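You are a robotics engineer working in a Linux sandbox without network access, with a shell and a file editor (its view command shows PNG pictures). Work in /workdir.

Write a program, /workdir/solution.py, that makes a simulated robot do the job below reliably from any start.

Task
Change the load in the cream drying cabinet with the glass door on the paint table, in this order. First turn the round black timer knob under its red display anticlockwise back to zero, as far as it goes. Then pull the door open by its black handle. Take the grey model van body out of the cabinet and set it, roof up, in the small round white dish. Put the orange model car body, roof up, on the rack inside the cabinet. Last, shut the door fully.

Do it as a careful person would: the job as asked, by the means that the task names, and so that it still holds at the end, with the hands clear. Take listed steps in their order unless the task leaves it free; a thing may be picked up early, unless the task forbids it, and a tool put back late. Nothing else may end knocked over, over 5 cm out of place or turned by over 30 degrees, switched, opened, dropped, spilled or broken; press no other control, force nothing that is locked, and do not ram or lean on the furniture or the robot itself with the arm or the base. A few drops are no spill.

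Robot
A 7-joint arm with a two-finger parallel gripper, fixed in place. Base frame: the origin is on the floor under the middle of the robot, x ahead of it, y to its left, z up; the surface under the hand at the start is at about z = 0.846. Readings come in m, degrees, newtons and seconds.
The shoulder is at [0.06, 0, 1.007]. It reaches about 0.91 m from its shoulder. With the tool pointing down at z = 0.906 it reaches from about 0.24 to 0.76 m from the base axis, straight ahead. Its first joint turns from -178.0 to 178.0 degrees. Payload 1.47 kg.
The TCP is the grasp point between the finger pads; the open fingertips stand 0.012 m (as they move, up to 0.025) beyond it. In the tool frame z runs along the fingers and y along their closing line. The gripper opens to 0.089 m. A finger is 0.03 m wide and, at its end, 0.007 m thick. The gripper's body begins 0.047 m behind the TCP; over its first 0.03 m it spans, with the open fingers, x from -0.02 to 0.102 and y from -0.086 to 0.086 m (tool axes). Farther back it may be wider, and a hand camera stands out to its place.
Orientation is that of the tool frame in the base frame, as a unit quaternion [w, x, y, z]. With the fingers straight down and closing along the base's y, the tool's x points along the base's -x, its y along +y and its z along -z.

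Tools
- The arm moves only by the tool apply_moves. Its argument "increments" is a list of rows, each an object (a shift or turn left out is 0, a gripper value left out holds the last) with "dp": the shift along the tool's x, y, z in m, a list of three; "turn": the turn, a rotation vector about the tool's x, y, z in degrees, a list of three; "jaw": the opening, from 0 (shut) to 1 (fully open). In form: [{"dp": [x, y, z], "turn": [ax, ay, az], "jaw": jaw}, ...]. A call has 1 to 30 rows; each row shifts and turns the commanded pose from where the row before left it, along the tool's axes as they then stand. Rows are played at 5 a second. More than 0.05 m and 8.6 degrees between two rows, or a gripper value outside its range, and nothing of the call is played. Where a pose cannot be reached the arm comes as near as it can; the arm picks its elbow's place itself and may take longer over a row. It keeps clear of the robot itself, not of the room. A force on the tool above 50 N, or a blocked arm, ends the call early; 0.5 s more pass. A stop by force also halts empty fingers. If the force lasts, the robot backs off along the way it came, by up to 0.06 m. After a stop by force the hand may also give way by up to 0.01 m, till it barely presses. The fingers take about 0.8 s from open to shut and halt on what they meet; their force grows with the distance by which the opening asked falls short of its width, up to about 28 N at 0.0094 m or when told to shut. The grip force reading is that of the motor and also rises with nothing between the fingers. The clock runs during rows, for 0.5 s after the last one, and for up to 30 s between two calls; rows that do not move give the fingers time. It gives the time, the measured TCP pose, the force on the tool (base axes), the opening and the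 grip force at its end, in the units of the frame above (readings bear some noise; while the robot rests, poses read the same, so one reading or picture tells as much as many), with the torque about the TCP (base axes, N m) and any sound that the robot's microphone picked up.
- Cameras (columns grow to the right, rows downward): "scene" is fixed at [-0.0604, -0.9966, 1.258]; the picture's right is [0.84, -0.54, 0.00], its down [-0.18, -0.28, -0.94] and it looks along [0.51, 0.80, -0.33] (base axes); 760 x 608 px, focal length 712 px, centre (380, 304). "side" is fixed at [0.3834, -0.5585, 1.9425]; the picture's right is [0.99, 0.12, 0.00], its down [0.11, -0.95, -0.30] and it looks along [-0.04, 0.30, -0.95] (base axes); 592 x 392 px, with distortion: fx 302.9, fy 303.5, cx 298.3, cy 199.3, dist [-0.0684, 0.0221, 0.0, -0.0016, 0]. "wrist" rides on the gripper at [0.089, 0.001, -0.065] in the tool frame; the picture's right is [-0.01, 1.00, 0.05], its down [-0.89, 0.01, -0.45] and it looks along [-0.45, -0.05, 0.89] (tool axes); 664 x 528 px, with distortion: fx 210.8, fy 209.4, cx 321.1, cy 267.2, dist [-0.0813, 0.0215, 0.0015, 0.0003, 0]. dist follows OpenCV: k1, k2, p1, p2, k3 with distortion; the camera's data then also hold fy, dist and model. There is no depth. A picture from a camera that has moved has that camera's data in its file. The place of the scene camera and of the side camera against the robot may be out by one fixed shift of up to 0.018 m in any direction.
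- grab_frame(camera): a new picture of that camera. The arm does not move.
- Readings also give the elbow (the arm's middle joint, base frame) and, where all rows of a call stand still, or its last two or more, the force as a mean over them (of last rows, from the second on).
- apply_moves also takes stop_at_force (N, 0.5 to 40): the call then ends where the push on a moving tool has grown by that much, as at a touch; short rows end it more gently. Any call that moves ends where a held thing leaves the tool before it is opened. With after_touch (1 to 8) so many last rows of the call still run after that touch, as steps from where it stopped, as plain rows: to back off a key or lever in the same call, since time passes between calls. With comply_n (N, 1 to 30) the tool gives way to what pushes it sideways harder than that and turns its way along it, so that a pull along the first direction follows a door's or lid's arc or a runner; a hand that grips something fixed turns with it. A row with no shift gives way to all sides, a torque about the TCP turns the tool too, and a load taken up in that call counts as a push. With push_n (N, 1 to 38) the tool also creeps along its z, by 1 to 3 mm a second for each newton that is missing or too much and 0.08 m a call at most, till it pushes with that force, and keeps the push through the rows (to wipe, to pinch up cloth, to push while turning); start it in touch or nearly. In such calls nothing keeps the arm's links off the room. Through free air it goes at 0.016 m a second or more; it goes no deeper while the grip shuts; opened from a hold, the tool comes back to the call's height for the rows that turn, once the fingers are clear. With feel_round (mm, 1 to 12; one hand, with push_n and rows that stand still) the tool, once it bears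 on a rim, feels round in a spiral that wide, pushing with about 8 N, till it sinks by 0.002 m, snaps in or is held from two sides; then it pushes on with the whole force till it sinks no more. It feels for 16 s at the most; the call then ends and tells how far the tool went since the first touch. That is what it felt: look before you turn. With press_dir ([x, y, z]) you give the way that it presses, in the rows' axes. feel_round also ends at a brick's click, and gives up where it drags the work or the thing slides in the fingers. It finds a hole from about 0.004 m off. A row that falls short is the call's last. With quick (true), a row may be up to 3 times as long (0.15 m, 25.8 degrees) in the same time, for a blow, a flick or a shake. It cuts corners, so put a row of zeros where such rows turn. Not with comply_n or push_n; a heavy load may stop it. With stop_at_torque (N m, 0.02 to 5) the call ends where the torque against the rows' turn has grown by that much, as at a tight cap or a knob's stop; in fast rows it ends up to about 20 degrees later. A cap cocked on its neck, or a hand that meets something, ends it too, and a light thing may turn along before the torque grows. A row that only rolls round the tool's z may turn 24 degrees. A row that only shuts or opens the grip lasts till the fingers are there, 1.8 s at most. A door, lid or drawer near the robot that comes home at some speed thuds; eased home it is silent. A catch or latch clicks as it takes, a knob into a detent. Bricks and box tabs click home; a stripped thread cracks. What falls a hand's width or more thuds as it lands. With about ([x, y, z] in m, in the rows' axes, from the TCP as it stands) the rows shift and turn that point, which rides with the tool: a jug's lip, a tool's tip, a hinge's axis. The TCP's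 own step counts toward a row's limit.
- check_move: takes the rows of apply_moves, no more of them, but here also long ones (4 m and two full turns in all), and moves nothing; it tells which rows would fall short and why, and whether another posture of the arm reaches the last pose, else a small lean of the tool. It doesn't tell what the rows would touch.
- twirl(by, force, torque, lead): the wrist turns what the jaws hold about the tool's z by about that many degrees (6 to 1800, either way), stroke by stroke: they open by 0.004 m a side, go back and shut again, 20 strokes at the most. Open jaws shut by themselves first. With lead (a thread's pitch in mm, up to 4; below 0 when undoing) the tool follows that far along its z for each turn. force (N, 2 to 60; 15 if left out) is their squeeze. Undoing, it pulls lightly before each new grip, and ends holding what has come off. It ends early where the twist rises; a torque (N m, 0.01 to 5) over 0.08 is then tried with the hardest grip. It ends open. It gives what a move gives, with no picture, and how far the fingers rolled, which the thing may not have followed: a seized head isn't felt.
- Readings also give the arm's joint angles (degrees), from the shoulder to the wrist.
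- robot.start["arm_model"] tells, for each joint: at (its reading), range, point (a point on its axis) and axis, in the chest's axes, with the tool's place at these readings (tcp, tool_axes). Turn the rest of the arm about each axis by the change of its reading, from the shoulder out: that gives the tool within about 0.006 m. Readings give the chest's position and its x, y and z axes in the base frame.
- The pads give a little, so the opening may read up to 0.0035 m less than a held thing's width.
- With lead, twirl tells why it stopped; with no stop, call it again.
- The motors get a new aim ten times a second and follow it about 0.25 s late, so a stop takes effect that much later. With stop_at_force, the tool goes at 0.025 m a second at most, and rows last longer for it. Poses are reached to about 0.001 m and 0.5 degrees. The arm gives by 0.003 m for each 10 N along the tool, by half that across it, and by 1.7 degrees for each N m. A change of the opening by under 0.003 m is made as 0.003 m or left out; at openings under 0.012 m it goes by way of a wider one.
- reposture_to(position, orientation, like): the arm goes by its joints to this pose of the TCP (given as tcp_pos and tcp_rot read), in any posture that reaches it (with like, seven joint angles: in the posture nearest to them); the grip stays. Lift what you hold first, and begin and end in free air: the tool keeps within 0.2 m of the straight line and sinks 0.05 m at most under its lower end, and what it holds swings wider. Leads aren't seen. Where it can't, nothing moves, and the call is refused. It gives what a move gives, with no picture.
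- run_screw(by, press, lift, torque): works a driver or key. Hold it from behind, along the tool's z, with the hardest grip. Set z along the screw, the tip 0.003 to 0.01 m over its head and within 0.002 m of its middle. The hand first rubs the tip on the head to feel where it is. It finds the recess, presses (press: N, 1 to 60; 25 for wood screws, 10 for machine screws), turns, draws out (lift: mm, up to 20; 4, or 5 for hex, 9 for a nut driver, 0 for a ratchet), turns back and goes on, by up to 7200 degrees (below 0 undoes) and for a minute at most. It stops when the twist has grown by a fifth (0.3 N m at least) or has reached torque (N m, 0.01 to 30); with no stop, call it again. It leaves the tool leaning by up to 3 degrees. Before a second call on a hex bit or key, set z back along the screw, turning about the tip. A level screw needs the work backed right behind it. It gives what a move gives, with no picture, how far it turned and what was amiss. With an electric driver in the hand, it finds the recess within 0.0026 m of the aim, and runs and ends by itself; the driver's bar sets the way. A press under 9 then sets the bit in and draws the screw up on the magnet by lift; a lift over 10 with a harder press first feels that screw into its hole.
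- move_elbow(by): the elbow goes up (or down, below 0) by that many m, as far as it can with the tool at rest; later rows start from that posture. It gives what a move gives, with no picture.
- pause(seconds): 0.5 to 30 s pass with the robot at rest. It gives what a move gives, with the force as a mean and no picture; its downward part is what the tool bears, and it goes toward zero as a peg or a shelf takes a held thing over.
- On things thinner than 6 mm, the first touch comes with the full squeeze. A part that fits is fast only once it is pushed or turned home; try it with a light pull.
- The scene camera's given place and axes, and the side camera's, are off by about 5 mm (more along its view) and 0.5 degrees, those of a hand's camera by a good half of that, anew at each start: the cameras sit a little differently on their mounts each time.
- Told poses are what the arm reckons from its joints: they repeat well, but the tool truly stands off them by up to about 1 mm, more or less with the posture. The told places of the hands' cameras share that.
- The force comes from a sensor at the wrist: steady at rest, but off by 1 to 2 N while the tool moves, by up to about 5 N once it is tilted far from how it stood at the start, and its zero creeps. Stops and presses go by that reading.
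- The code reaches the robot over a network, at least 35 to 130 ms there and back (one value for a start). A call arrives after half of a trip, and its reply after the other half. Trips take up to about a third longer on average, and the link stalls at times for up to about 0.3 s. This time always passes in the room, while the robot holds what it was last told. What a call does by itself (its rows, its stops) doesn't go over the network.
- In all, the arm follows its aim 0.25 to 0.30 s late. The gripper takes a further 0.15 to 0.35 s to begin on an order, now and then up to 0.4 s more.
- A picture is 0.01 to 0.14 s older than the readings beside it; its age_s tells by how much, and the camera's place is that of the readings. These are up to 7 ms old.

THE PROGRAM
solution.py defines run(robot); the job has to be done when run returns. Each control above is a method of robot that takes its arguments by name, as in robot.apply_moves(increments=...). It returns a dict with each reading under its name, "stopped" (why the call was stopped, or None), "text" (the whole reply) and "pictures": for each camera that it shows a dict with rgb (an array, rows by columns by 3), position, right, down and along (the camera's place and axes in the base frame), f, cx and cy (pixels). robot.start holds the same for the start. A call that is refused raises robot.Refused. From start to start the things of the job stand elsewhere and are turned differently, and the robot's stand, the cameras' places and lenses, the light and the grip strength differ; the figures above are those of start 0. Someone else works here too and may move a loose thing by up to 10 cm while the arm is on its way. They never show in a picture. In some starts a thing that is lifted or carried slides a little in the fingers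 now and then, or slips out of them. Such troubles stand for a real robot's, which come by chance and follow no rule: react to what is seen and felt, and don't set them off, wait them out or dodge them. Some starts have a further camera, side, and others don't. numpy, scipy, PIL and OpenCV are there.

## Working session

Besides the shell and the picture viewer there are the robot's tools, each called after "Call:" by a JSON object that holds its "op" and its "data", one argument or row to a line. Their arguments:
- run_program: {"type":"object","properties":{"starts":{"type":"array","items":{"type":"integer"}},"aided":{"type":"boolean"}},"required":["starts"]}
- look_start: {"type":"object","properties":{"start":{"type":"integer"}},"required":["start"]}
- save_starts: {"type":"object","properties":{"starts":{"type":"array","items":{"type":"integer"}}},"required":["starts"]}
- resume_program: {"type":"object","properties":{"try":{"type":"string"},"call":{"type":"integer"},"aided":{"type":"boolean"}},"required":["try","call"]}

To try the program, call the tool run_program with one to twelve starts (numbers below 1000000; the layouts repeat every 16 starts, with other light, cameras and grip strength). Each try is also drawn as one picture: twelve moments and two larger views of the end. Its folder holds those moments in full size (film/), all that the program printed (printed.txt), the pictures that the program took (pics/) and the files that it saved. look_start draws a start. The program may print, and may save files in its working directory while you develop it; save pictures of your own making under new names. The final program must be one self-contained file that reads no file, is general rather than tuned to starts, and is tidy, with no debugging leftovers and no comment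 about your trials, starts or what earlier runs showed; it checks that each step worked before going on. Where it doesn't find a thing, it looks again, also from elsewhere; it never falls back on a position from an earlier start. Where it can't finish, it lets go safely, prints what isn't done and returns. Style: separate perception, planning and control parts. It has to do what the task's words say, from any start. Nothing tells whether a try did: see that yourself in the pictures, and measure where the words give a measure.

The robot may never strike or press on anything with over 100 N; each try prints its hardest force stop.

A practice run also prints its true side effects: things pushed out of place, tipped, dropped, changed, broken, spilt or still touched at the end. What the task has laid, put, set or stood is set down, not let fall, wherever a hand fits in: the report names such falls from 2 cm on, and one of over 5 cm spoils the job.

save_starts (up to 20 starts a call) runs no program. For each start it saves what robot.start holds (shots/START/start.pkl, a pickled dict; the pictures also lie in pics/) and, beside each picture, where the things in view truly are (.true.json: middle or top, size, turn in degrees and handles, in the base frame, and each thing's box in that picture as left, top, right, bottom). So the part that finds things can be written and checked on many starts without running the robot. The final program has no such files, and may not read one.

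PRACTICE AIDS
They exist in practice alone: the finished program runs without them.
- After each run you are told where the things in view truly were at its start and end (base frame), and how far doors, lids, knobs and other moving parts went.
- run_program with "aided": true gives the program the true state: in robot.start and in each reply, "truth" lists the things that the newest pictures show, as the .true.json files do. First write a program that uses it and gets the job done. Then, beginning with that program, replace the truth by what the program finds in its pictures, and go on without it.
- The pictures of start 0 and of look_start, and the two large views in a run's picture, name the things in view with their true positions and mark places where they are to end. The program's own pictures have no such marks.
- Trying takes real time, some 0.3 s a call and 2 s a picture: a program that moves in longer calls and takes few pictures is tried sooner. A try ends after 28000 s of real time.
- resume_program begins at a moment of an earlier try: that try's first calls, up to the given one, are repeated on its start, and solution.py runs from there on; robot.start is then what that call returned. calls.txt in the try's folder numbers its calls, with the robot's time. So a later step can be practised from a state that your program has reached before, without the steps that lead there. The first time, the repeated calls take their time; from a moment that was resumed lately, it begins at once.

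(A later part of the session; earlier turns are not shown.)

```bash
cd /workdir && sed -n 1,700p solution.py
```

```text
"""Change the load of the drying cabinet: timer to zero, door open, van out into
the dish, orange car onto the rack, door shut.

Parts: geometry and the shapes of the things, perception, planning, control, the job.
Poses are 4 x 4 matrices in the base frame, lengths are in m and angles in degrees,
except for joint angles, which are in radians.
"""
from collections import namedtuple
from dataclasses import dataclass, replace
from functools import cached_property, lru_cache, partial
from itertools import islice, product

import cv2
import numpy as np
from scipy import ndimage
from scipy.optimize import least_squares
from scipy.spatial.transform import Rotation


class Trouble(Exception):
    """A step did not work."""


# =============================================================================
# Geometry
# =============================================================================

def shift(x=0.0, y=0.0, z=0.0):
    pose = np.eye(4)
    pose[:3, 3] = x, y, z
    return pose


def turn(x=0.0, y=0.0, z=0.0):
    """The pose that turns by a rotation vector."""
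    pose = np.eye(4)
    pose[:3, :3] = cv2.Rodrigues(np.radians([x, y, z]))[0]
    return pose


def inverse(pose):
    return np.linalg.inv(pose)


def apply(pose, points):
    return np.asarray(points, float) @ pose[:3, :3].T + pose[:3, 3]


def place_all(poses, points):
    """Points of a frame at each of several poses of that frame."""
    return points @ poses[:, :3, :3].transpose(0, 2, 1) + poses[:, None, :3, 3]


def heading(vector):
    return float(np.degrees(np.arctan2(vector[1], vector[0])))


def wrap(angle, period=360.0):
    return (angle + period / 2) % period - period / 2


def unit(vectors):
    return vectors / (np.linalg.norm(vectors, axis=-1, keepdims=True) + 1e-12)


def apart(pose, other):
    return float(np.linalg.norm((pose - other)[:3, 3]))


def step_between(start, end):
    """Shift and rotation vector from one pose to another, in the axes of the first."""
    step = inverse(start) @ end
    return step[:3, 3], Rotation.from_matrix(step[:3, :3]).as_rotvec(degrees=True)


def subdivide(way, length, angle):
    """The poses of a way, filled in so that no step is longer or turns more than given."""
    poses = [way[0]]
    for start, end in zip(way, way[1:]):
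        move, spin = step_between(start, end)
        count = int(max(np.linalg.norm(move) / length, np.linalg.norm(spin) / angle)) + 1
        poses += [start @ shift(*move * k / count) @ turn(*spin * k / count)
                  for k in range(1, count + 1)]
    return poses


def aimed(azimuth, pitch):
    """Tool axes with the fingers along an azimuth, pitched below level, camera underneath."""
    return turn(z=azimuth) @ turn(y=90 + pitch)


@dataclass
class Block:
    """An obstacle: a box between two corners in a frame, or that box swept round the z axis."""
    frame: np.ndarray
    low: tuple
    high: tuple
    swept: bool = False

    def distance(self, points):
        local = (points - self.frame[:3, 3]) @ self.frame[:3, :3]
        if self.swept:
            local[..., 0] = np.hypot(local[..., 0], local[..., 1])
        beyond = np.maximum(np.array(self.low) - local, local - np.array(self.high))
        return np.linalg.norm(np.maximum(beyond, 0), axis=-1) + np.minimum(beyond.max(axis=-1), 0)

    def hides(self, eye, points):
        """Whether the box is in the line of sight from an eye to each point."""
        start, ends = ((p - self.frame[:3, 3]) @ self.frame[:3, :3] for p in (eye, points))
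        low, high = ((np.add(corner, inset) - start) / (ends - start + 1e-12)
                     for corner, inset in ((self.low, 0.001), (self.high, -0.001)))
        enters, leaves = np.minimum(low, high).max(axis=-1), np.maximum(low, high).min(axis=-1)
        return (enters < leaves) & (enters < 1) & (leaves > 0)


def clearance(blocks, centres, radii):
    """The least gap between balls and obstacles, for each set of centres."""
    return np.min([(block.distance(centres) - radii).min(axis=-1) for block in blocks], axis=0)


# =============================================================================
# Shapes of the things
# =============================================================================
# The cabinet's frame has its origin on the table, under the knob and in the plane
# of the front; x points into the cabinet, y to the left and z up.  The door's frame
# has its origin on the table under the hinge, and the same axes when it is shut.

TABLE_HEIGHT = 0.846  # roughly; it only bounds the search for the cabinet
TABLE_EDGE = -0.33
CABINET_LEFT, CABINET_RIGHT, CABINET_DEPTH = 0.2945, -0.045, 0.221
CABINET_FOOT, SILL, CEILING, CABINET_TOP = 0.012, 0.028, 0.2225, 0.2325
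OPENING_LEFT, OPENING_RIGHT = 0.283, 0.045
DISPLAY, DISPLAY_SIZE = np.array([-0.001, 0.0, 0.19]), np.array([0.0593, 0.0236])
KNOB, KNOB_RADIUS, KNOB_DEPTH = np.array([-0.0165, 0.0, 0.12]), 0.0135, 0.019
BUTTON, BUTTON_RADIUS = np.array([-0.003, -0.017, 0.0497]), 0.009
RACK_TOP, RACK_FRONT, RACK_BACK, RACK_MIDDLE = 0.074, 0.009, 0.207, 0.165
HINGE = (-0.016, 0.295)
DOOR_LEAF, DOOR_RAIL = np.array([(0.001, -0.248, 0.025), (0.012, -0.002, 0.225)]), 0.0285
HANDLE, HANDLE_RADIUS, HANDLE_LENGTH = np.array([-0.0296, -0.232, 0.125]), 0.0045, 0.082
DISH_RADIUS, DISH_BASE, DISH_HEIGHT, DISH_FLOOR = 0.056, 0.049, 0.031, 0.004

JAW_MAX, JAW_TRAVEL, JAW_HANDLE = 0.089, 0.048, 0.032
JAW_RELEASE = 0.012  # the jaws open by this much to let a shell go
FINGER_HALF_WIDTH = 0.016


@dataclass(frozen=True)
class Shell:
    """A model body.  Its frame is at its middle, x towards its nose and z towards its roof."""
    name: str
    size: tuple
    orange: bool
    cabin: tuple  # x of the cabin's rear and front, under the windows
    roof: tuple  # x of the roof's rear and front
    lean: float  # the roll at which it lies on its side windows
    sure: float  # the rating from which a match in the pictures is beyond doubt


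VAN = Shell("van", (0.073, 0.03, 0.028), False, (-0.037, 0.0285), (-0.0365, 0.021), 110, 0.76)
CAR = Shell("car", (0.08, 0.029, 0.019), True, (-0.0395, 0.0195), (-0.0345, 0.008), 119, 0.6)


def section(shell, roll):
    """The corners of a shell's cross-section when it is rolled over: their y, and their z."""
    half = np.array([(0.5, -0.5), (0.5, 0.045), (0.34, 0.5)]) * shell.size[1:]
    return turn(x=roll)[1:3, 1:3] @ np.vstack([half, half * (-1, 1)]).T


def resting(shell, frame, x, y, z, yaw, roll=0):
    """The pose of a shell that rests at a place in a frame."""
    return frame @ shift(x, y, z - section(shell, roll)[1].min()) @ turn(z=yaw) @ turn(x=roll)


def tilting(shell, pitch):
    """What tilts a resting shell nose down by an angle, its lower end staying on the ground."""
    tilt = turn(y=pitch)
    return shift(z=(np.abs(tilt[2, :3]) @ shell.size - shell.size[2]) / 2) @ tilt


def on_end(pose):
    return abs(pose[2, 0]) > 0.95


def roll_of(pose, step=1):
    """By how much a shell is rolled over from roof up, rounded to a step."""
    return 0 if on_end(pose) else step * round(heading(pose[2, 2:0:-1]) / step)


def shell_corners(shell):
    return np.array(list(product((-0.5, 0, 0.5), (-0.5, 0.5), (-0.5, 0.5)))) * shell.size


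def shell_block(shell, pose):
    return Block(pose, -np.array(shell.size) / 2, np.array(shell.size) / 2)


def fingertip(opening):
    """How far the fingertips stand beyond the TCP; they swing out as the jaws shut."""
    return float(np.sqrt(0.055 ** 2 - (opening / 2 - 0.009) ** 2)) - 0.03


def ball_row(start, end, radius, count):
    return [(*point, radius) for point in np.linspace(start, end, count)]


@lru_cache(maxsize=None)
def hand_balls(opening):
    """The gripper with its cameras as balls (x, y, z, radius) in the tool frame."""
    tip, half = fingertip(opening), opening / 2
    knuckle = shift(0, 0.035, -0.091) @ turn(x=-np.degrees(np.arcsin((half - 0.009) / 0.055)))
    side = ball_row((0, half + 0.006, tip - 0.018), (0, half + 0.01, tip - 0.04), 0.009, 3)
    for x in (-1, 1):
        side += ball_row((x * 0.0125, half + 0.004, tip - 0.003),
                         (x * 0.0125, half + 0.004, tip - 0.04), 0.004, 5)
        side += ball_row((x * 0.009, half + 0.011, tip - 0.044),
                         (x * 0.007, half + 0.026, tip - 0.061), 0.01, 3)
        side += ball_row(*apply(knuckle, [(x * 0.005, 0.015, 0.047), (x * 0.005, 0.008, 0.012)]),
                         0.011, 4)
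    side += [(0, y, -0.07, 0.025) for y in (0.01, 0.029)]
    side += [(0, 0.022, -0.09, 0.032), (0, 0.014, -0.115, 0.037)]
    side += ball_row((-0.053, 0.012, -0.085), (-0.053, 0.012, -0.115), 0.007, 4)
    side += [(x, 0.008, z, 0.011) for x, z in
             ((0.096, -0.068), (0.084, -0.076), (0.104, -0.082), (0.092, -0.09))]
    middle = (ball_row((0, 0, -0.13), (0, 0, -0.19), 0.04, 4)
              + ball_row((0.04, 0, -0.12), (0.085, 0, -0.09), 0.008, 4))
    return np.vstack([middle, side, np.multiply(side, (1, -1, 1, 1))])


def door_frame(cabinet, angle):
    return cabinet @ shift(*HINGE) @ turn(z=-angle)


def cabinet_blocks(cabinet):
    """The cabinet's control box, left wall, top and bottom."""
    right, left, depth = CABINET_RIGHT, CABINET_LEFT, CABINET_DEPTH
    return [Block(cabinet, (0, right, CABINET_FOOT), (depth, OPENING_RIGHT, CABINET_TOP)),
            Block(cabinet, (0, OPENING_LEFT, CABINET_FOOT), (depth, left, CABINET_TOP)),
            Block(cabinet, (0, right, CEILING), (depth, left, CABINET_TOP)),
            Block(cabinet, (0, right, CABINET_FOOT), (depth, left, SILL))]


def rack_block(cabinet):
    return Block(cabinet, (RACK_FRONT, 0, RACK_TOP - 0.004), (RACK_BACK, CABINET_LEFT, RACK_TOP))


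def door_blocks(cabinet, angle):
    """The door's leaf and its handle."""
    door = door_frame(cabinet, angle)
    half = np.array([HANDLE_RADIUS, HANDLE_RADIUS, HANDLE_LENGTH / 2])
    return [Block(door, *DOOR_LEAF), Block(door, HANDLE - half, (HANDLE + half) * (0, 1, 1))]


# =============================================================================
# Perception
# =============================================================================

Find = namedtuple("Find", "rating pose")


def best_find(finds, least):
    """The find with the highest rating, or None if none reaches the least one."""
    return max((find for find in finds if find and find.rating > least), default=None,
               key=lambda find: find.rating)


class Lens:
    """Relates directions in a camera's frame to pixels."""

    def __init__(self, picture, scale):
        self.focal = scale * np.array([picture["f"], picture.get("fy", picture["f"])])
        self.centre = scale * np.array([picture["cx"], picture["cy"]]) - 0.5
        self.distortion = np.asarray(picture.get("dist", np.zeros(5)), float)

    def pixels(self, points):
        """The pixels of points; far outside the picture for those beyond its field."""
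        depth = np.maximum(points[..., 2], 1e-4)
        x, y = points[..., 0] / depth, points[..., 1] / depth
        k1, k2, p1, p2, k3 = self.distortion
        r = np.minimum(x * x + y * y, 6)
        gain = 1 + r * (k1 + r * (k2 + r * k3)) + 2 * np.clip(p1 * y + p2 * x, -0.1, 0.1)
        return np.stack([x * gain + p2 * r, y * gain + p1 * r], axis=-1) * self.focal + self.centre

    def direction(self, pixel):
        flat = cv2.undistortPointsIter(((pixel - self.centre) / self.focal).reshape(1, 1, 2),
                                       np.eye(3), self.distortion, None, None, (3, 50, 1e-9))
        return unit(np.append(flat, 1))


class View:
    """A picture, scaled down to a focal length at most, and the model of the camera that took it."""

    def __init__(self, picture, focal=np.inf):
        scale = min(1.0, focal / picture["f"])
        self.rgb = cv2.resize(np.asarray(picture["rgb"], np.float32), None, fx=scale, fy=scale,
                              interpolation=cv2.INTER_AREA if scale < 0.6 else cv2.INTER_CUBIC)
        self.rgb, self.lens = np.maximum(self.rgb, 0), Lens(picture, scale)
        self.told = shift(*picture["position"])
        self.told[:3, :3] = Rotation.from_matrix(
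            np.c_[picture["right"], picture["down"], picture["along"]]).as_matrix()
        self.pose = self.told
        self.free = np.zeros(self.rgb.shape[:2], np.float32)
        self.free[3:-3, 3:-3] = 1
        self.fields = {}

    @property
    def eye(self):
        return self.pose[:3, 3]

    def project(self, points):
        return self.lens.pixels((points - self.eye) @ self.pose[:3, :3])

    def ray(self, pixel):
        return self.pose[:3, :3] @ self.lens.direction(pixel)

    def mask(self, centres, radii):
        """Leave out what is hidden by balls, and all that lies under them in the picture."""
        angles = np.radians(np.arange(0, 360, 20))[:, None]
        for centre, radius in zip(centres, radii):
            across = unit(np.cross(centre - self.eye, self.pose[:3, 0]))
            rim = np.cos(angles) * across + np.sin(angles) * unit(np.cross(centre - self.eye, across))
            outline = np.clip(self.project(centre + (1.1 * radius + 0.002) * rim), -3000, 3000)
            cv2.fillPoly(self.free, [outline.astype(np.int32)], 0)
        self.free[3:] = np.minimum.accumulate(self.free[3:], axis=0)

    def sees(self, points, blocks=()):
        seen = sample(self.free, self.project(points)) > 0.5
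        for block in blocks:
            seen &= ~block.hides(self.eye, points)
        return seen

    @cached_property
    def colours(self):
        """The picture smoothed, with its colour cast taken out and its pale parts at about 1."""
        smooth = cv2.GaussianBlur(self.rgb, (0, 0), 1.0) + 4
        some = smooth[::4, ::4][self.free[::4, ::4] > 0]
        some = some[some.min(axis=1) >= np.median(some.min(axis=1))]
        return smooth / np.median(some, axis=0)

    def field(self, blur):
        """The edges' directions as doubled angles' cosine and sine, faded where they are faint."""
        if not self.fields:
            image = cv2.GaussianBlur(np.log(self.rgb + 25), (0, 0), 0.7)
            dx, dy = (cv2.Scharr(image, cv2.CV_32F, *order) / 32 for order in ((1, 0), (0, 1)))
            xx, yy, xy = (part.mean(axis=2) for part in (dx * dx, dy * dy, dx * dy))
            faint = max(6 * np.percentile((xx + yy)[self.free > 0], 25), 0.008 ** 2)
            weight = self.free / (cv2.GaussianBlur(xx + yy, (0, 0), 1.5) + faint)
            self.fields[0] = np.dstack([(yy - xx) * weight, -2 * xy * weight]).astype(np.float32)
        if blur not in self.fields:
            self.fields[blur] = cv2.GaussianBlur(self.fields[0], (0, 0), blur)
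        return self.fields[blur]


def sample(image, pixels):
    """An image's values at pixels; zero outside it."""
    flat = np.clip(pixels, -9, 9999).reshape(-1, 2).astype(np.float32)
    rows = np.resize(flat, (len(flat) // 1024 + 1, 1024, 2))
    values = cv2.remap(image, rows, None, cv2.INTER_LINEAR).reshape(-1, *image.shape[2:])
    return values[:len(flat)].reshape(pixels.shape[:-1] + image.shape[2:])
< truncated lines 359-411 >
...the eye."""
    relative = (inverse(view.pose) @ poses).astype(np.float32)
    axes, outline = relative[:, :3, :3], outline.astype(np.float32)
    middles = outline[:, 0] @ axes.transpose(0, 2, 1) + relative[:, None, :3, 3]
    pixels = view.lens.pixels(middles)
    vectors = 4 * (view.lens.pixels(middles + outline[:, 1] @ axes.transpose(0, 2, 1) / 4) - pixels)
    eyes = -np.einsum("nab,na->nb", axes, relative[:, :3, 3])
    first, second = (eyes @ outline[:, k].T > (outline[:, 0] * outline[:, k]).sum(axis=1)
                     for k in (2, 3))
    sharp = (outline[:, 2] * outline[:, 3]).sum(axis=1) < 0.6
    return pixels, vectors, (first != second) | (first & sharp)


def agreement(views, outline, poses, blur, blocks=()):
    """How well the pictures' edges run along an outline at each pose.

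    It is about 0 for chance, and also for edges that all run the same way."""
    if len(poses) > 1500:
        return np.concatenate([agreement(views, outline, poses[k:k + 1500], blur, blocks)
                               for k in range(0, len(poses), 1500)])
    total, weight, shown = 0.0, 1e-6, 0.0
    for view in views:
        pixels, vectors, facing = traces(view, outline, poses)
        across, down = np.moveaxis(vectors, -1, 0)
        length = np.hypot(across, down) + 1e-6
        share = np.minimum(length, 12) * facing
        share *= sample(view.free, pixels) / (share.sum(axis=1, keepdims=True) + 1e-6)
        for block in blocks:
            share *= ~block.hides(view.eye, place_all(poses, outline[:, 0]))
        whole = share.sum(axis=1)
        fields = np.moveaxis(sample(view.field(blur), pixels), -1, 0)
        for field, part in zip(fields, (across ** 2 - down ** 2, 2 * across * down)):
            part /= length ** 2
            part -= ((part * share).sum(axis=1) / (whole + 1e-6))[:, None]
            total += (part * field * share).sum(axis=1)
            weight += (part * part * share).sum(axis=1)
        shown += whole
    return total / np.maximum(weight, 0.3 * shown) * np.minimum(1, shown / (0.6 + 0.15 * len(views)))


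def level_poses(x, y, z, yaw):
    """Upright poses from arrays of places and headings."""
    x, y, z, yaw = (part.ravel() for part in np.broadcast_arrays(x, y, z, np.radians(yaw)))
    poses = np.tile(np.eye(4), (len(x), 1, 1))
    poses[:, :3, 3] = np.c_[x, y, z]
    poses[:, :2, :2] = np.c_[np.cos(yaw), -np.sin(yaw), np.sin(yaw), np.cos(yaw)].reshape(-1, 2, 2)
    return poses


def settle(rate, pose, steps, turns, rounds=12):
    """Shift and turn a pose by steps along the base's axes while its rating grows."""
    grid = np.array(list(product(*[np.unique([-step, 0, step]) for step in (*steps, *turns)])))
    grid = grid[np.count_nonzero(grid, axis=1) <= 3]
    spins = Rotation.from_rotvec(grid[:, 3:], degrees=True).as_matrix()
    for _ in range(rounds):
        poses = np.tile(pose, (len(grid), 1, 1))
        poses[:, :3, :3] = spins @ pose[:3, :3]
        poses[:, :3, 3] += grid[:, :3]
        ratings = rate(poses)
        pose = poses[ratings.argmax()]
        if not grid[ratings.argmax()].any():
            break
    return Find(float(ratings.max()), pose)


CABINET_OUTLINE = np.concatenate([
    box_outline((0, CABINET_RIGHT, CABINET_FOOT), (CABINET_DEPTH, CABINET_LEFT, CABINET_TOP), 0.015),
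    panel_outline(0, (OPENING_RIGHT, SILL), (OPENING_LEFT, CEILING), 0.015),
    panel_outline(DISPLAY[0], DISPLAY[1:] - DISPLAY_SIZE / 2, DISPLAY[1:] + DISPLAY_SIZE / 2, 0.005),
    peg_outline(KNOB, KNOB_RADIUS, 20), peg_outline(BUTTON, BUTTON_RADIUS, 12)])
DOOR_OUTLINE = np.concatenate([
    box_outline(*DOOR_LEAF, 0.015),
    loft(*(HANDLE + ring(HANDLE_RADIUS, end * HANDLE_LENGTH / 2, 12) for end in (-1, 1)), 0.006),
    panel_outline(0, DOOR_LEAF[0, 1:] + DOOR_RAIL, DOOR_LEAF[1, 1:] - DOOR_RAIL, 0.015)])


def red_spots(view):
    """The middles of red patches, among them the display's digits."""
    red, green, blue = np.moveaxis(view.colours, -1, 0)
    mask = ((red > 1.45 * np.maximum(green, blue)) & (red > 0.3) & (view.free > 0)).astype(np.uint8)
    mask = cv2.morphologyEx(mask, cv2.MORPH_CLOSE, np.ones((9, 9), np.uint8))
    _, _, stats, middles = cv2.connectedComponentsWithStats(mask)
    return middles[(stats[:, cv2.CC_STAT_AREA] > 12) & (stats[:, cv2.CC_STAT_AREA] < 6000)]


def panel_likeness(view, poses):
    """How much there is a dark knob and a green button on a pale panel, for each cabinet pose."""
    pale = list(product([0], (-0.028, 0.026), (0.08, 0.16)))
    spots = [KNOB + (0, 0.005, -0.005), BUTTON + (0, 0, 0.004), BUTTON - (0, 0, 0.004)] + pale
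    colours = sample(view.colours, view.project(place_all(poses, np.array(spots)))) + 1e-3
    panel = np.median(colours[:, 3:].min(axis=2), axis=1)
    dark = 1 - colours[:, 0].max(axis=1) / panel
    green = (1 - colours[:, 1:3, 0] / colours[:, 1:3, 1]).max(axis=1)
    return np.clip(dark / 0.4, 0, 1) * (1 + np.clip(green / 0.3, 0, 1)) / 2 * (panel > 0.25)


def search_cabinet(view):
    """The cabinet's rough pose from one picture, with a rating, or None."""
    poses = []
    for ray in map(view.ray, red_spots(view)):
        x, y, z = (view.eye + np.geomspace(0.15, 2.5, 200)[:, None] * ray - (0, 0, DISPLAY[2])).T
        likely = (np.abs(z - TABLE_HEIGHT) < 0.04) & (np.hypot(x, y) < 1.0)
        poses += list(level_poses(*(part[likely, None] for part in (x, y, z)),
                                  heading(ray) + np.arange(-78, 79, 3)))
    poses = np.reshape(poses, (-1, 4, 4))
    poses = poses[panel_likeness(view, poses) > 0.4] if len(poses) else poses
    if not len(poses):
        return None

    def rate(poses, blur):
        return agreement([view], CABINET_OUTLINE, poses, blur) + 0.2 * panel_likeness(view, poses)

    return best_find((settle(partial(rate, blur=1), pose, (0.003, 0.003, 0.0015), (0, 0, 1))
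                      for pose in poses[np.argsort(-rate(poses, 2.5))[:6]]), 0.55)


def door_rating(views, cabinet, poses, blur):
    """How well the pictures show the door at each pose, by its edges and its black handle."""
    rating = agreement(views, DOOR_OUTLINE, poses, blur, cabinet_blocks(cabinet))
    bar = place_all(poses, HANDLE + np.outer(np.linspace(-0.03, 0.03, 5), (0, 0, 1)))
    for view in views:
        outside = ((view.eye - poses[:, :3, 3]) * poses[:, :3, 0]).sum(axis=1) < 0
        pale = np.clip(3 * sample(view.colours, view.project(bar)).max(axis=2) - 1, 0, 1)
        rating -= 0.4 * outside * (pale * view.sees(bar)).mean(axis=1) / len(views)
    return rating


def search_door(views, cabinet, low, high):
    """The door's angle within a range, or None.  The door may seem a little off its hinge."""
    slips, middle = np.mgrid[-1:2, -1:2].reshape(2, -1).T, np.zeros(2)
    for step, slip, blur in ((1.0, 0.0015, 2), (0.4, 0.0008, 1), (0.15, 0.0004, 0.7)):
        guesses = list(product(np.arange(low, high, step), middle + slip * slips))
        ratings = door_rating(views, cabinet, np.array(
            [door_frame(cabinet, angle) @ shift(0, *off) for angle, off in guesses]), blur)
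        angle, middle = guesses[ratings.argmax()]
        low, high = angle - 2 * step, angle + 2 * step
    return float(angle) if ratings.max() > 0.4 else None


def read_knob(view, cabinet):
    """How far clockwise from straight up the knob's white mark points, or None if it isn't seen."""
    slips = np.linspace(-0.002, 0.002, 11)
    guesses = np.array(list(product(range(-60, 300, 2), slips, slips[::5])))
    spokes = np.array([cabinet @ shift(-KNOB_DEPTH, *KNOB[1:]) @ turn(x=angle) @ shift(0, y, z)
                       for angle, y, z in guesses])
    points = np.array(list(product([0], (-0.0028, 0, 0.0028), np.linspace(0.001, 0.0105, 8))))
    brightness = sample(view.rgb.mean(axis=2) * view.free, view.project(place_all(spokes, points)))
    right, mark, left = np.moveaxis(brightness.reshape(-1, 3, 8), 1, 0)
    contrast = (mark - (left + right) / 2).mean(axis=1)
    if contrast.max() <= 0.25 * np.median(brightness):
        return None
    return float(guesses[contrast.argmax(), 0])


def nearest_edges(view, outline, pose, blocks, reach):
    """The picture's edges next to an outline: its points, their edges' pixels and normals."""
    pixels, vectors, facing = (part[0] for part in traces(view, outline, pose[None]))
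    shown = facing & view.sees(apply(pose, outline[:, 0]), blocks)
    pixels, along = pixels[shown], unit(vectors[shown])
    normals = along[:, ::-1] * (1, -1)
    offsets = np.arange(-reach - 2, reach + 2.1, 0.25)
    lines = pixels[:, None] + offsets[:, None] * normals[:, None]
    profile = np.mean([sample(view.rgb, lines + k * along[:, None]) for k in (-1.5, 0, 1.5)], axis=0)
    slope = 4 * np.linalg.norm(ndimage.gaussian_filter1d(profile, 2.8, axis=1, order=1), axis=2)
    peaks = (slope == ndimage.maximum_filter1d(slope, 5, axis=1)) & (np.abs(offsets) <= reach)
    merit = peaks * np.sqrt(slope) * np.exp(-(offsets / reach) ** 2) * (slope > 4)
    found, best = merit.max(axis=1) > 0, merit.argmax(axis=1)
    return outline[shown, 0][found], lines[found, best[found]], normals[found]


def robust_fit(misses, values, spread, scale):
    """The values that make most misses small against a scale, and that are small against their spread."""
    def residuals(shares):
        miss = misses(shares * spread) / scale
        return np.r_[0.7 * np.sign(miss) * np.sqrt(np.log1p(miss ** 2)), shares]

    return least_squares(residuals, values / spread, max_nfev=8, ftol=1e-4).x * spread


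@dataclass
class Edges:
    """Points of the cabinet, each with a pixel on the picture's edge through it and its normal."""
    points: np.ndarray
    pixels: np.ndarray
    normals: np.ndarray

    def misses(self, lens, pose):
        """By how many pixels the points miss their edges, at a pose in the camera's frame."""
        return ((lens.pixels(apply(pose, self.points)) - self.pixels) * self.normals).sum(axis=1)


def trace_cabinet(view, cabinet, door):
    """The Edges of the cabinet and its door near where they are expected, or None."""
    def placed(values):
        body = view.pose @ shift(*values[:3]) @ turn(*values[3:6]) @ inverse(view.pose) @ cabinet
        return body, door_frame(body, door + values[6])

    def misses(values):
        return np.concatenate([Edges(*part).misses(view.lens, inverse(view.pose) @ pose)
                               for part, pose in zip(parts, placed(values))])

    values, hits = np.zeros(7), []
    for reach in (10, 7, 5, 3, 2, 2):
        body, leaf = placed(values)
        blocks = cabinet_blocks(body) + [Block(leaf, *DOOR_LEAF)]
        parts = [nearest_edges(view, CABINET_OUTLINE, body, blocks, reach),
                 nearest_edges(view, DOOR_OUTLINE, leaf, blocks, reach)]
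        values = robust_fit(misses, values, np.r_[[0.003] * 3, 1, 1, 1, 2], reach / 4)
        hits.append(np.abs(misses(values)) < 0.7)
    parts[1][0][:] = apply(door_frame(np.eye(4), door + values[6]), parts[1][0])
    return Edges(*map(np.vstack, zip(*parts))) if hits[-1].sum() > max(len(hits[0]) / 2, 60) else None


class Calibration:
    """The cabinet's pose, the hand camera's seat on its bracket and the zero errors of the arm's
    joints, fitted to the cabinet's edges in all of the hand camera's pictures."""

    SPREAD = np.r_[[0.05] * 3, 10, 0.002, 0.003, 0.004, [0.3] * 3, np.radians([0.05] * 7)]

    def __init__(self, chain, guess):
        self.chain, self.guess = chain, guess
        self.values = np.zeros(len(self.SPREAD))
        self.sightings = []

    def unpack(self, values):
        return (self.guess @ shift(*values[:3]) @ turn(z=values[3]),
                shift(*values[4:7]) @ turn(*values[7:10]), values[10:])

    def add(self, view, posture, edges):
        """Fit anew with one more picture; gives the cabinet, the seat and the zero errors."""
        self.sightings.append((view.told, posture, edges))
        cameras, postures, traced = zip(*self.sightings)

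        def misses(values):
            cabinet, mount, errors = self.unpack(values)
            poses = inverse(self.chain.deviation(np.array(postures), errors) @ cameras @ mount)
            return np.concatenate([edges.misses(view.lens, pose @ cabinet)
                                   for edges, pose in zip(traced, poses)])

        for scale in (2, 0.5):
            self.values = robust_fit(misses, self.values, self.SPREAD, scale)
        return self.unpack(self.values)


DISH_OUTLINE = loft(ring(DISH_BASE, 0, 36), ring(DISH_RADIUS, DISH_HEIGHT - 0.0005, 36), 0.012)


@lru_cache(maxsize=None)
def shell_outline(shell, spacing=0.005):
    """A body with two wheel arches, and the cabin on it, which may hide the bonnet."""
    length, width, height = np.array(shell.size) / 2 - (0.0004, 0.0013, 0.0008)
    belt, sills, axle, tapered = -0.0004, 0.0009, 0.615 * length, width - 0.001
    arch = ((-0.0072, 0), (-0.0038, 0.0057), (0.0038, 0.0057), (0.0072, 0))
    side = [(0.006 - length, width, belt), (-length, tapered, belt), (-length, tapered, -height),
            *((middle + x, width, z - height) for middle in (-axle, axle) for x, z in arch),
            (length, tapered, -height), (length, tapered, belt - 0.0015), (length - 0.006, width, belt)]
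    body = loft(side, np.multiply(side, (1, -1, 1)), spacing)
    normals = body[:, 2:]
    normals[normals[..., 2] < -0.1] = (0, 0, -1)
    normals[body[:, 0, 2] < 1e-4 - height] /= 2
    normals[(normals[..., 2] > 0.8) & (body[:, :1, 0] < shell.cabin[1])] = 0
    normals[normals[..., 2] > 0.8] = unit(np.array([height - belt, 0, length - shell.roof[1]])) / 2
    cabin = loft(*([(rear, -y, z), (front, -y, z), (front, y, z), (rear, y, z)] for rear, front, y, z
                   in ((*shell.cabin, width - 0.0008, sills),
                       (*shell.roof, width - 0.0027, height - 0.0007))), spacing)
    cabin[:, 2:] /= 2
    return np.concatenate([body, cabin[cabin[:, 0, 2] > sills + 1e-4]])


def leading(poses, ratings, count, possible=lambda pose: True):
    """The best rated possible poses, leaving out those that are nearly the same as a better one."""
    kept = []
    for pose in poses[np.argsort(-ratings)[:800]]:
        if len(kept) < count and all(apart(pose, other) > 0.012 or abs(pose[:, 0] @ other[:, 0]) < 0.9
                                     for other in kept) and possible(pose):
            kept.append(pose)
    return kept


def search_dish(views, cabinet, spots):
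    """The dish near one of some spots in the cabinet's frame, as a Find, or None."""
    poses = cabinet @ level_poses(*spots[:, :2].T, 0, 0)
    rate = partial(agreement, views, DISH_OUTLINE)
    rough = [settle(partial(rate, blur=1), pose, (0.0015, 0.0015, 0), (0, 0, 0)).pose
             for pose in leading(poses, rate(poses, blur=2), 5)]
    return best_find((settle(partial(rate, blur=0), pose, (0.0004, 0.0004, 0), (0, 0, 0))
                      for pose in rough), 0.6)


def orange_share(views, shell, poses, scale, blocks):
```

```bash
cd /workdir && for f in src/*.py; do awk -v F=$f '{L[NR]=$0} END{for(i=1;i<=NR;i++) if(length(L[i])>100){print "--- " F ":" i; for(j=i-1;j<=i+1;j++) print L[j]}}' $f; done
```

```text
--- src/b1_view.py:38
class View:
    """A picture, scaled down to a focal length at most, and the model of the camera that took it."""

--- src/b1_view.py:68
            across = unit(np.cross(centre - self.eye, self.pose[:3, 0]))
            rim = np.cos(angles) * across + np.sin(angles) * unit(np.cross(centre - self.eye, across))
            outline = np.clip(self.project(centre + (1.1 * radius + 0.002) * rim), -3000, 3000)
--- src/b1_view.py:130
            count = int(np.linalg.norm(end - start) / spacing + 0.9)
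            pieces += [(start + (end - start) * (n + 0.5) / count, (end - start) / count, side, other)
                       for n in range(count)]
--- src/b1_view.py:142
    """The corners of a level polygon round a circle."""
    angles, radius = np.linspace(0, 2 * np.pi, count, endpoint=False), radius / np.cos(np.pi / count)
    return np.c_[radius * np.cos(angles), radius * np.sin(angles), np.full(count, z)]
--- src/b1_view.py:196
        shown += whole
    return total / np.maximum(weight, 0.3 * shown) * np.minimum(1, shown / (0.6 + 0.15 * len(views)))

--- src/b2_cabinet.py:2
CABINET_OUTLINE = np.concatenate([
    box_outline((0, CABINET_RIGHT, CABINET_FOOT), (CABINET_DEPTH, CABINET_LEFT, CABINET_TOP), 0.015),
    panel_outline(0, (OPENING_RIGHT, SILL), (OPENING_LEFT, CEILING), 0.015),
--- src/b2_cabinet.py:4
    panel_outline(0, (OPENING_RIGHT, SILL), (OPENING_LEFT, CEILING), 0.015),
    panel_outline(DISPLAY[0], DISPLAY[1:] - DISPLAY_SIZE / 2, DISPLAY[1:] + DISPLAY_SIZE / 2, 0.005),
    peg_outline(KNOB, KNOB_RADIUS, 20), peg_outline(BUTTON, BUTTON_RADIUS, 12)])
--- src/b2_cabinet.py:98
    lines = pixels[:, None] + offsets[:, None] * normals[:, None]
    profile = np.mean([sample(view.rgb, lines + k * along[:, None]) for k in (-1.5, 0, 1.5)], axis=0)
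    slope = 4 * np.linalg.norm(ndimage.gaussian_filter1d(profile, 2.8, axis=1, order=1), axis=2)
--- src/b2_cabinet.py:107
def robust_fit(misses, values, spread, scale):
    """The values that make most misses small against a scale, and that are small against their spread."""
    def residuals(shares):
--- src/b2_cabinet.py:146
    parts[1][0][:] = apply(door_frame(np.eye(4), door + values[6]), parts[1][0])
    return Edges(*map(np.vstack, zip(*parts))) if hits[-1].sum() > max(len(hits[0]) / 2, 60) else None

--- src/b3_things.py:12
            *((middle + x, width, z - height) for middle in (-axle, axle) for x, z in arch),
            (length, tapered, -height), (length, tapered, belt - 0.0015), (length - 0.006, width, belt)]
    body = loft(side, np.multiply(side, (1, -1, 1)), spacing)
--- src/b3_things.py:19
    normals[normals[..., 2] > 0.8] = unit(np.array([height - belt, 0, length - shell.roof[1]])) / 2
    cabin = loft(*([(rear, -y, z), (front, -y, z), (front, y, z), (rear, y, z)] for rear, front, y, z
                   in ((*shell.cabin, width - 0.0008, sills),
--- src/b3_things.py:30
    for pose in poses[np.argsort(-ratings)[:800]]:
        if len(kept) < count and all(apart(pose, other) > 0.012 or abs(pose[:, 0] @ other[:, 0]) < 0.9
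                                     for other in kept) and possible(pose):
--- src/b3_things.py:91
    if shell.orange and len(places):
        places = places[orange_share(views, shell, cabinet @ level_poses(*places.T, 0), 0.2, ()) > 0.4]
    if not len(places):
--- src/c_plan.py:126
    def things(self, without=()):
        """The solids, the controls, and the other gear beside the cabinet and at the table's ends."""
        boxes = [((0, -2, 0), (1, -0.1, 0.16)), ((0, CABINET_LEFT, 0), (1, 2, 0.26)),
--- src/c_plan.py:273
        rise = max(0.0, self.PERCH_HEIGHT - lowest)
        return self.clear_ways(scene, [[pose, scene.moved(pose, back), scene.moved(pose, back, rise)]
                                       for back in (0, 0.05, 0.1, -0.05)])
--- src/d_steps.py:12
def look_options(scene, lens, eyes, target):
    """Poses that put the hand camera at one of the eyes, the target in the free part of its view."""
    blocks, options = scene.blocks(), []
--- src/d_steps.py:26
    options = []
    beside = door_blocks(scene.cabinet, scene.door) + [Block(scene.cabinet, (-1,) * 3, (1, 1, 0.02))]
    for roll, tilt in product(range(0, 360, 15), (-25, -15, 0, 15, 25)):
--- src/d_steps.py:207

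    return delivery_options(scene, shell, starts(), [pair for pair in targets if elsewhere(pair[1])])

--- src/d_steps.py:256
        scene.things([shell]), apply(scene.cabinet, [(x, y, 0.015)]), 0.065) > 0]
    return [(0.1 * rank + abs(wrap(yaw, 180)) / 60, resting(shell, scene.cabinet, x, y, 0, yaw, roll))
            for (rank, (x, y)), yaw, roll in product(enumerate(places[:3]), range(0, 360, 45), rolls)]
--- src/d_steps.py:257
    return [(0.1 * rank + abs(wrap(yaw, 180)) / 60, resting(shell, scene.cabinet, x, y, 0, yaw, roll))
            for (rank, (x, y)), yaw, roll in product(enumerate(places[:3]), range(0, 360, 45), rolls)]

--- src/d_steps.py:280
        turned = [(cost, place @ tilt) for cost, place in table_targets(scene, shell, [0])]
        yield move(top_grips, [pair for pair in turned if pair[1][:, 2] @ scene.cabinet[:, 0] < 0.1])
    elif not inside:
--- src/e_ctrl.py:54
                if np.linalg.norm(move) > 1e-6 or np.linalg.norm(angle) > 1e-4]
        return all(self.play(rows[first:first + 30], **options) for first in range(0, len(rows), 30))

--- src/e_ctrl.py:107
    def return_to(self, option):
        """Go back to the beginning of an option, if the hand has left; tells whether it is there."""
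        return apart(self.arm.aim, option.way[0]) < 0.005 or self.reach([option]) is not None
--- src/e_ctrl.py:137
        arm, scene, pose = self.arm, self.scene, self.arm.aim
        ways = [[scene.moved(pose, up=0.05)], [pose @ shift(z=-0.05)], [scene.moved(pose, 0.04, 0.01)]]
        depth, _, height = scene.local(pose)
--- src/e_ctrl.py:140
        if depth > -0.07 and height > RACK_TOP:
            ways = [[scene.moved(pose, up=up), scene.moved(pose, depth + 0.1, up)] for up in (0.005, 0)]
        room = [hand_clearance(scene.blocks(list(scene.shells)),
--- src/f_job.py:36
        if edges:
            scene.cabinet, self.mount, arm.zero_errors = self.calibration.add(view, arm.posture, edges)
            arm.aim, view.pose = arm.pose, arm.deviation @ view.told @ self.mount
--- src/f_job.py:43
        return [self.glance() for eyes in stations
                if self.pilot.reach(look_options(self.scene, self.lens, place(eyes), place(target)))]

--- src/f_job.py:138
        scene = self.scene
        angle = search_door([self.glance()], scene.cabinet, max(-2, scene.door - 30), scene.door + 30)
        for y in (0.05, 0.15, 0.3):
--- src/f_job.py:158
    def still_there(self, shell):
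        """Check a shell's place from close by, unless it was doubted there and found there again."""
        pose = self.scene.shells[shell]
--- src/f_job.py:169
        scene = self.scene
        find = search_dish([self.glance()], scene.cabinet, scene.spots(scene.local(scene.dish), 0.13))
        if not find or apart(find.pose, scene.dish) < 0.008:
--- src/f_job.py:249
        for _ in range(6):
            home = self.swing_door([0] + [goal for goal in (25, 45, 65) if goal < self.scene.door - 5])
            if home and self.scene.door < 2:
--- src/f_job.py:278
    def lead_handle(self, hold, goal):
        """Lead the held handle round the hinge; at zero, ease the door home till its catch takes."""
        arm, scene, home = self.arm, self.scene, False
--- src/f_job.py:390
        if (arm.move(way_in[:-1], stop_at_force=self.TOUCH)
                and not arm.move([scene.moved(way_in[-1], up=-0.007)], speed=0.004, stop_at_force=3)):
            pressed = scene.moved(arm.aim, up=-0.0007)
```

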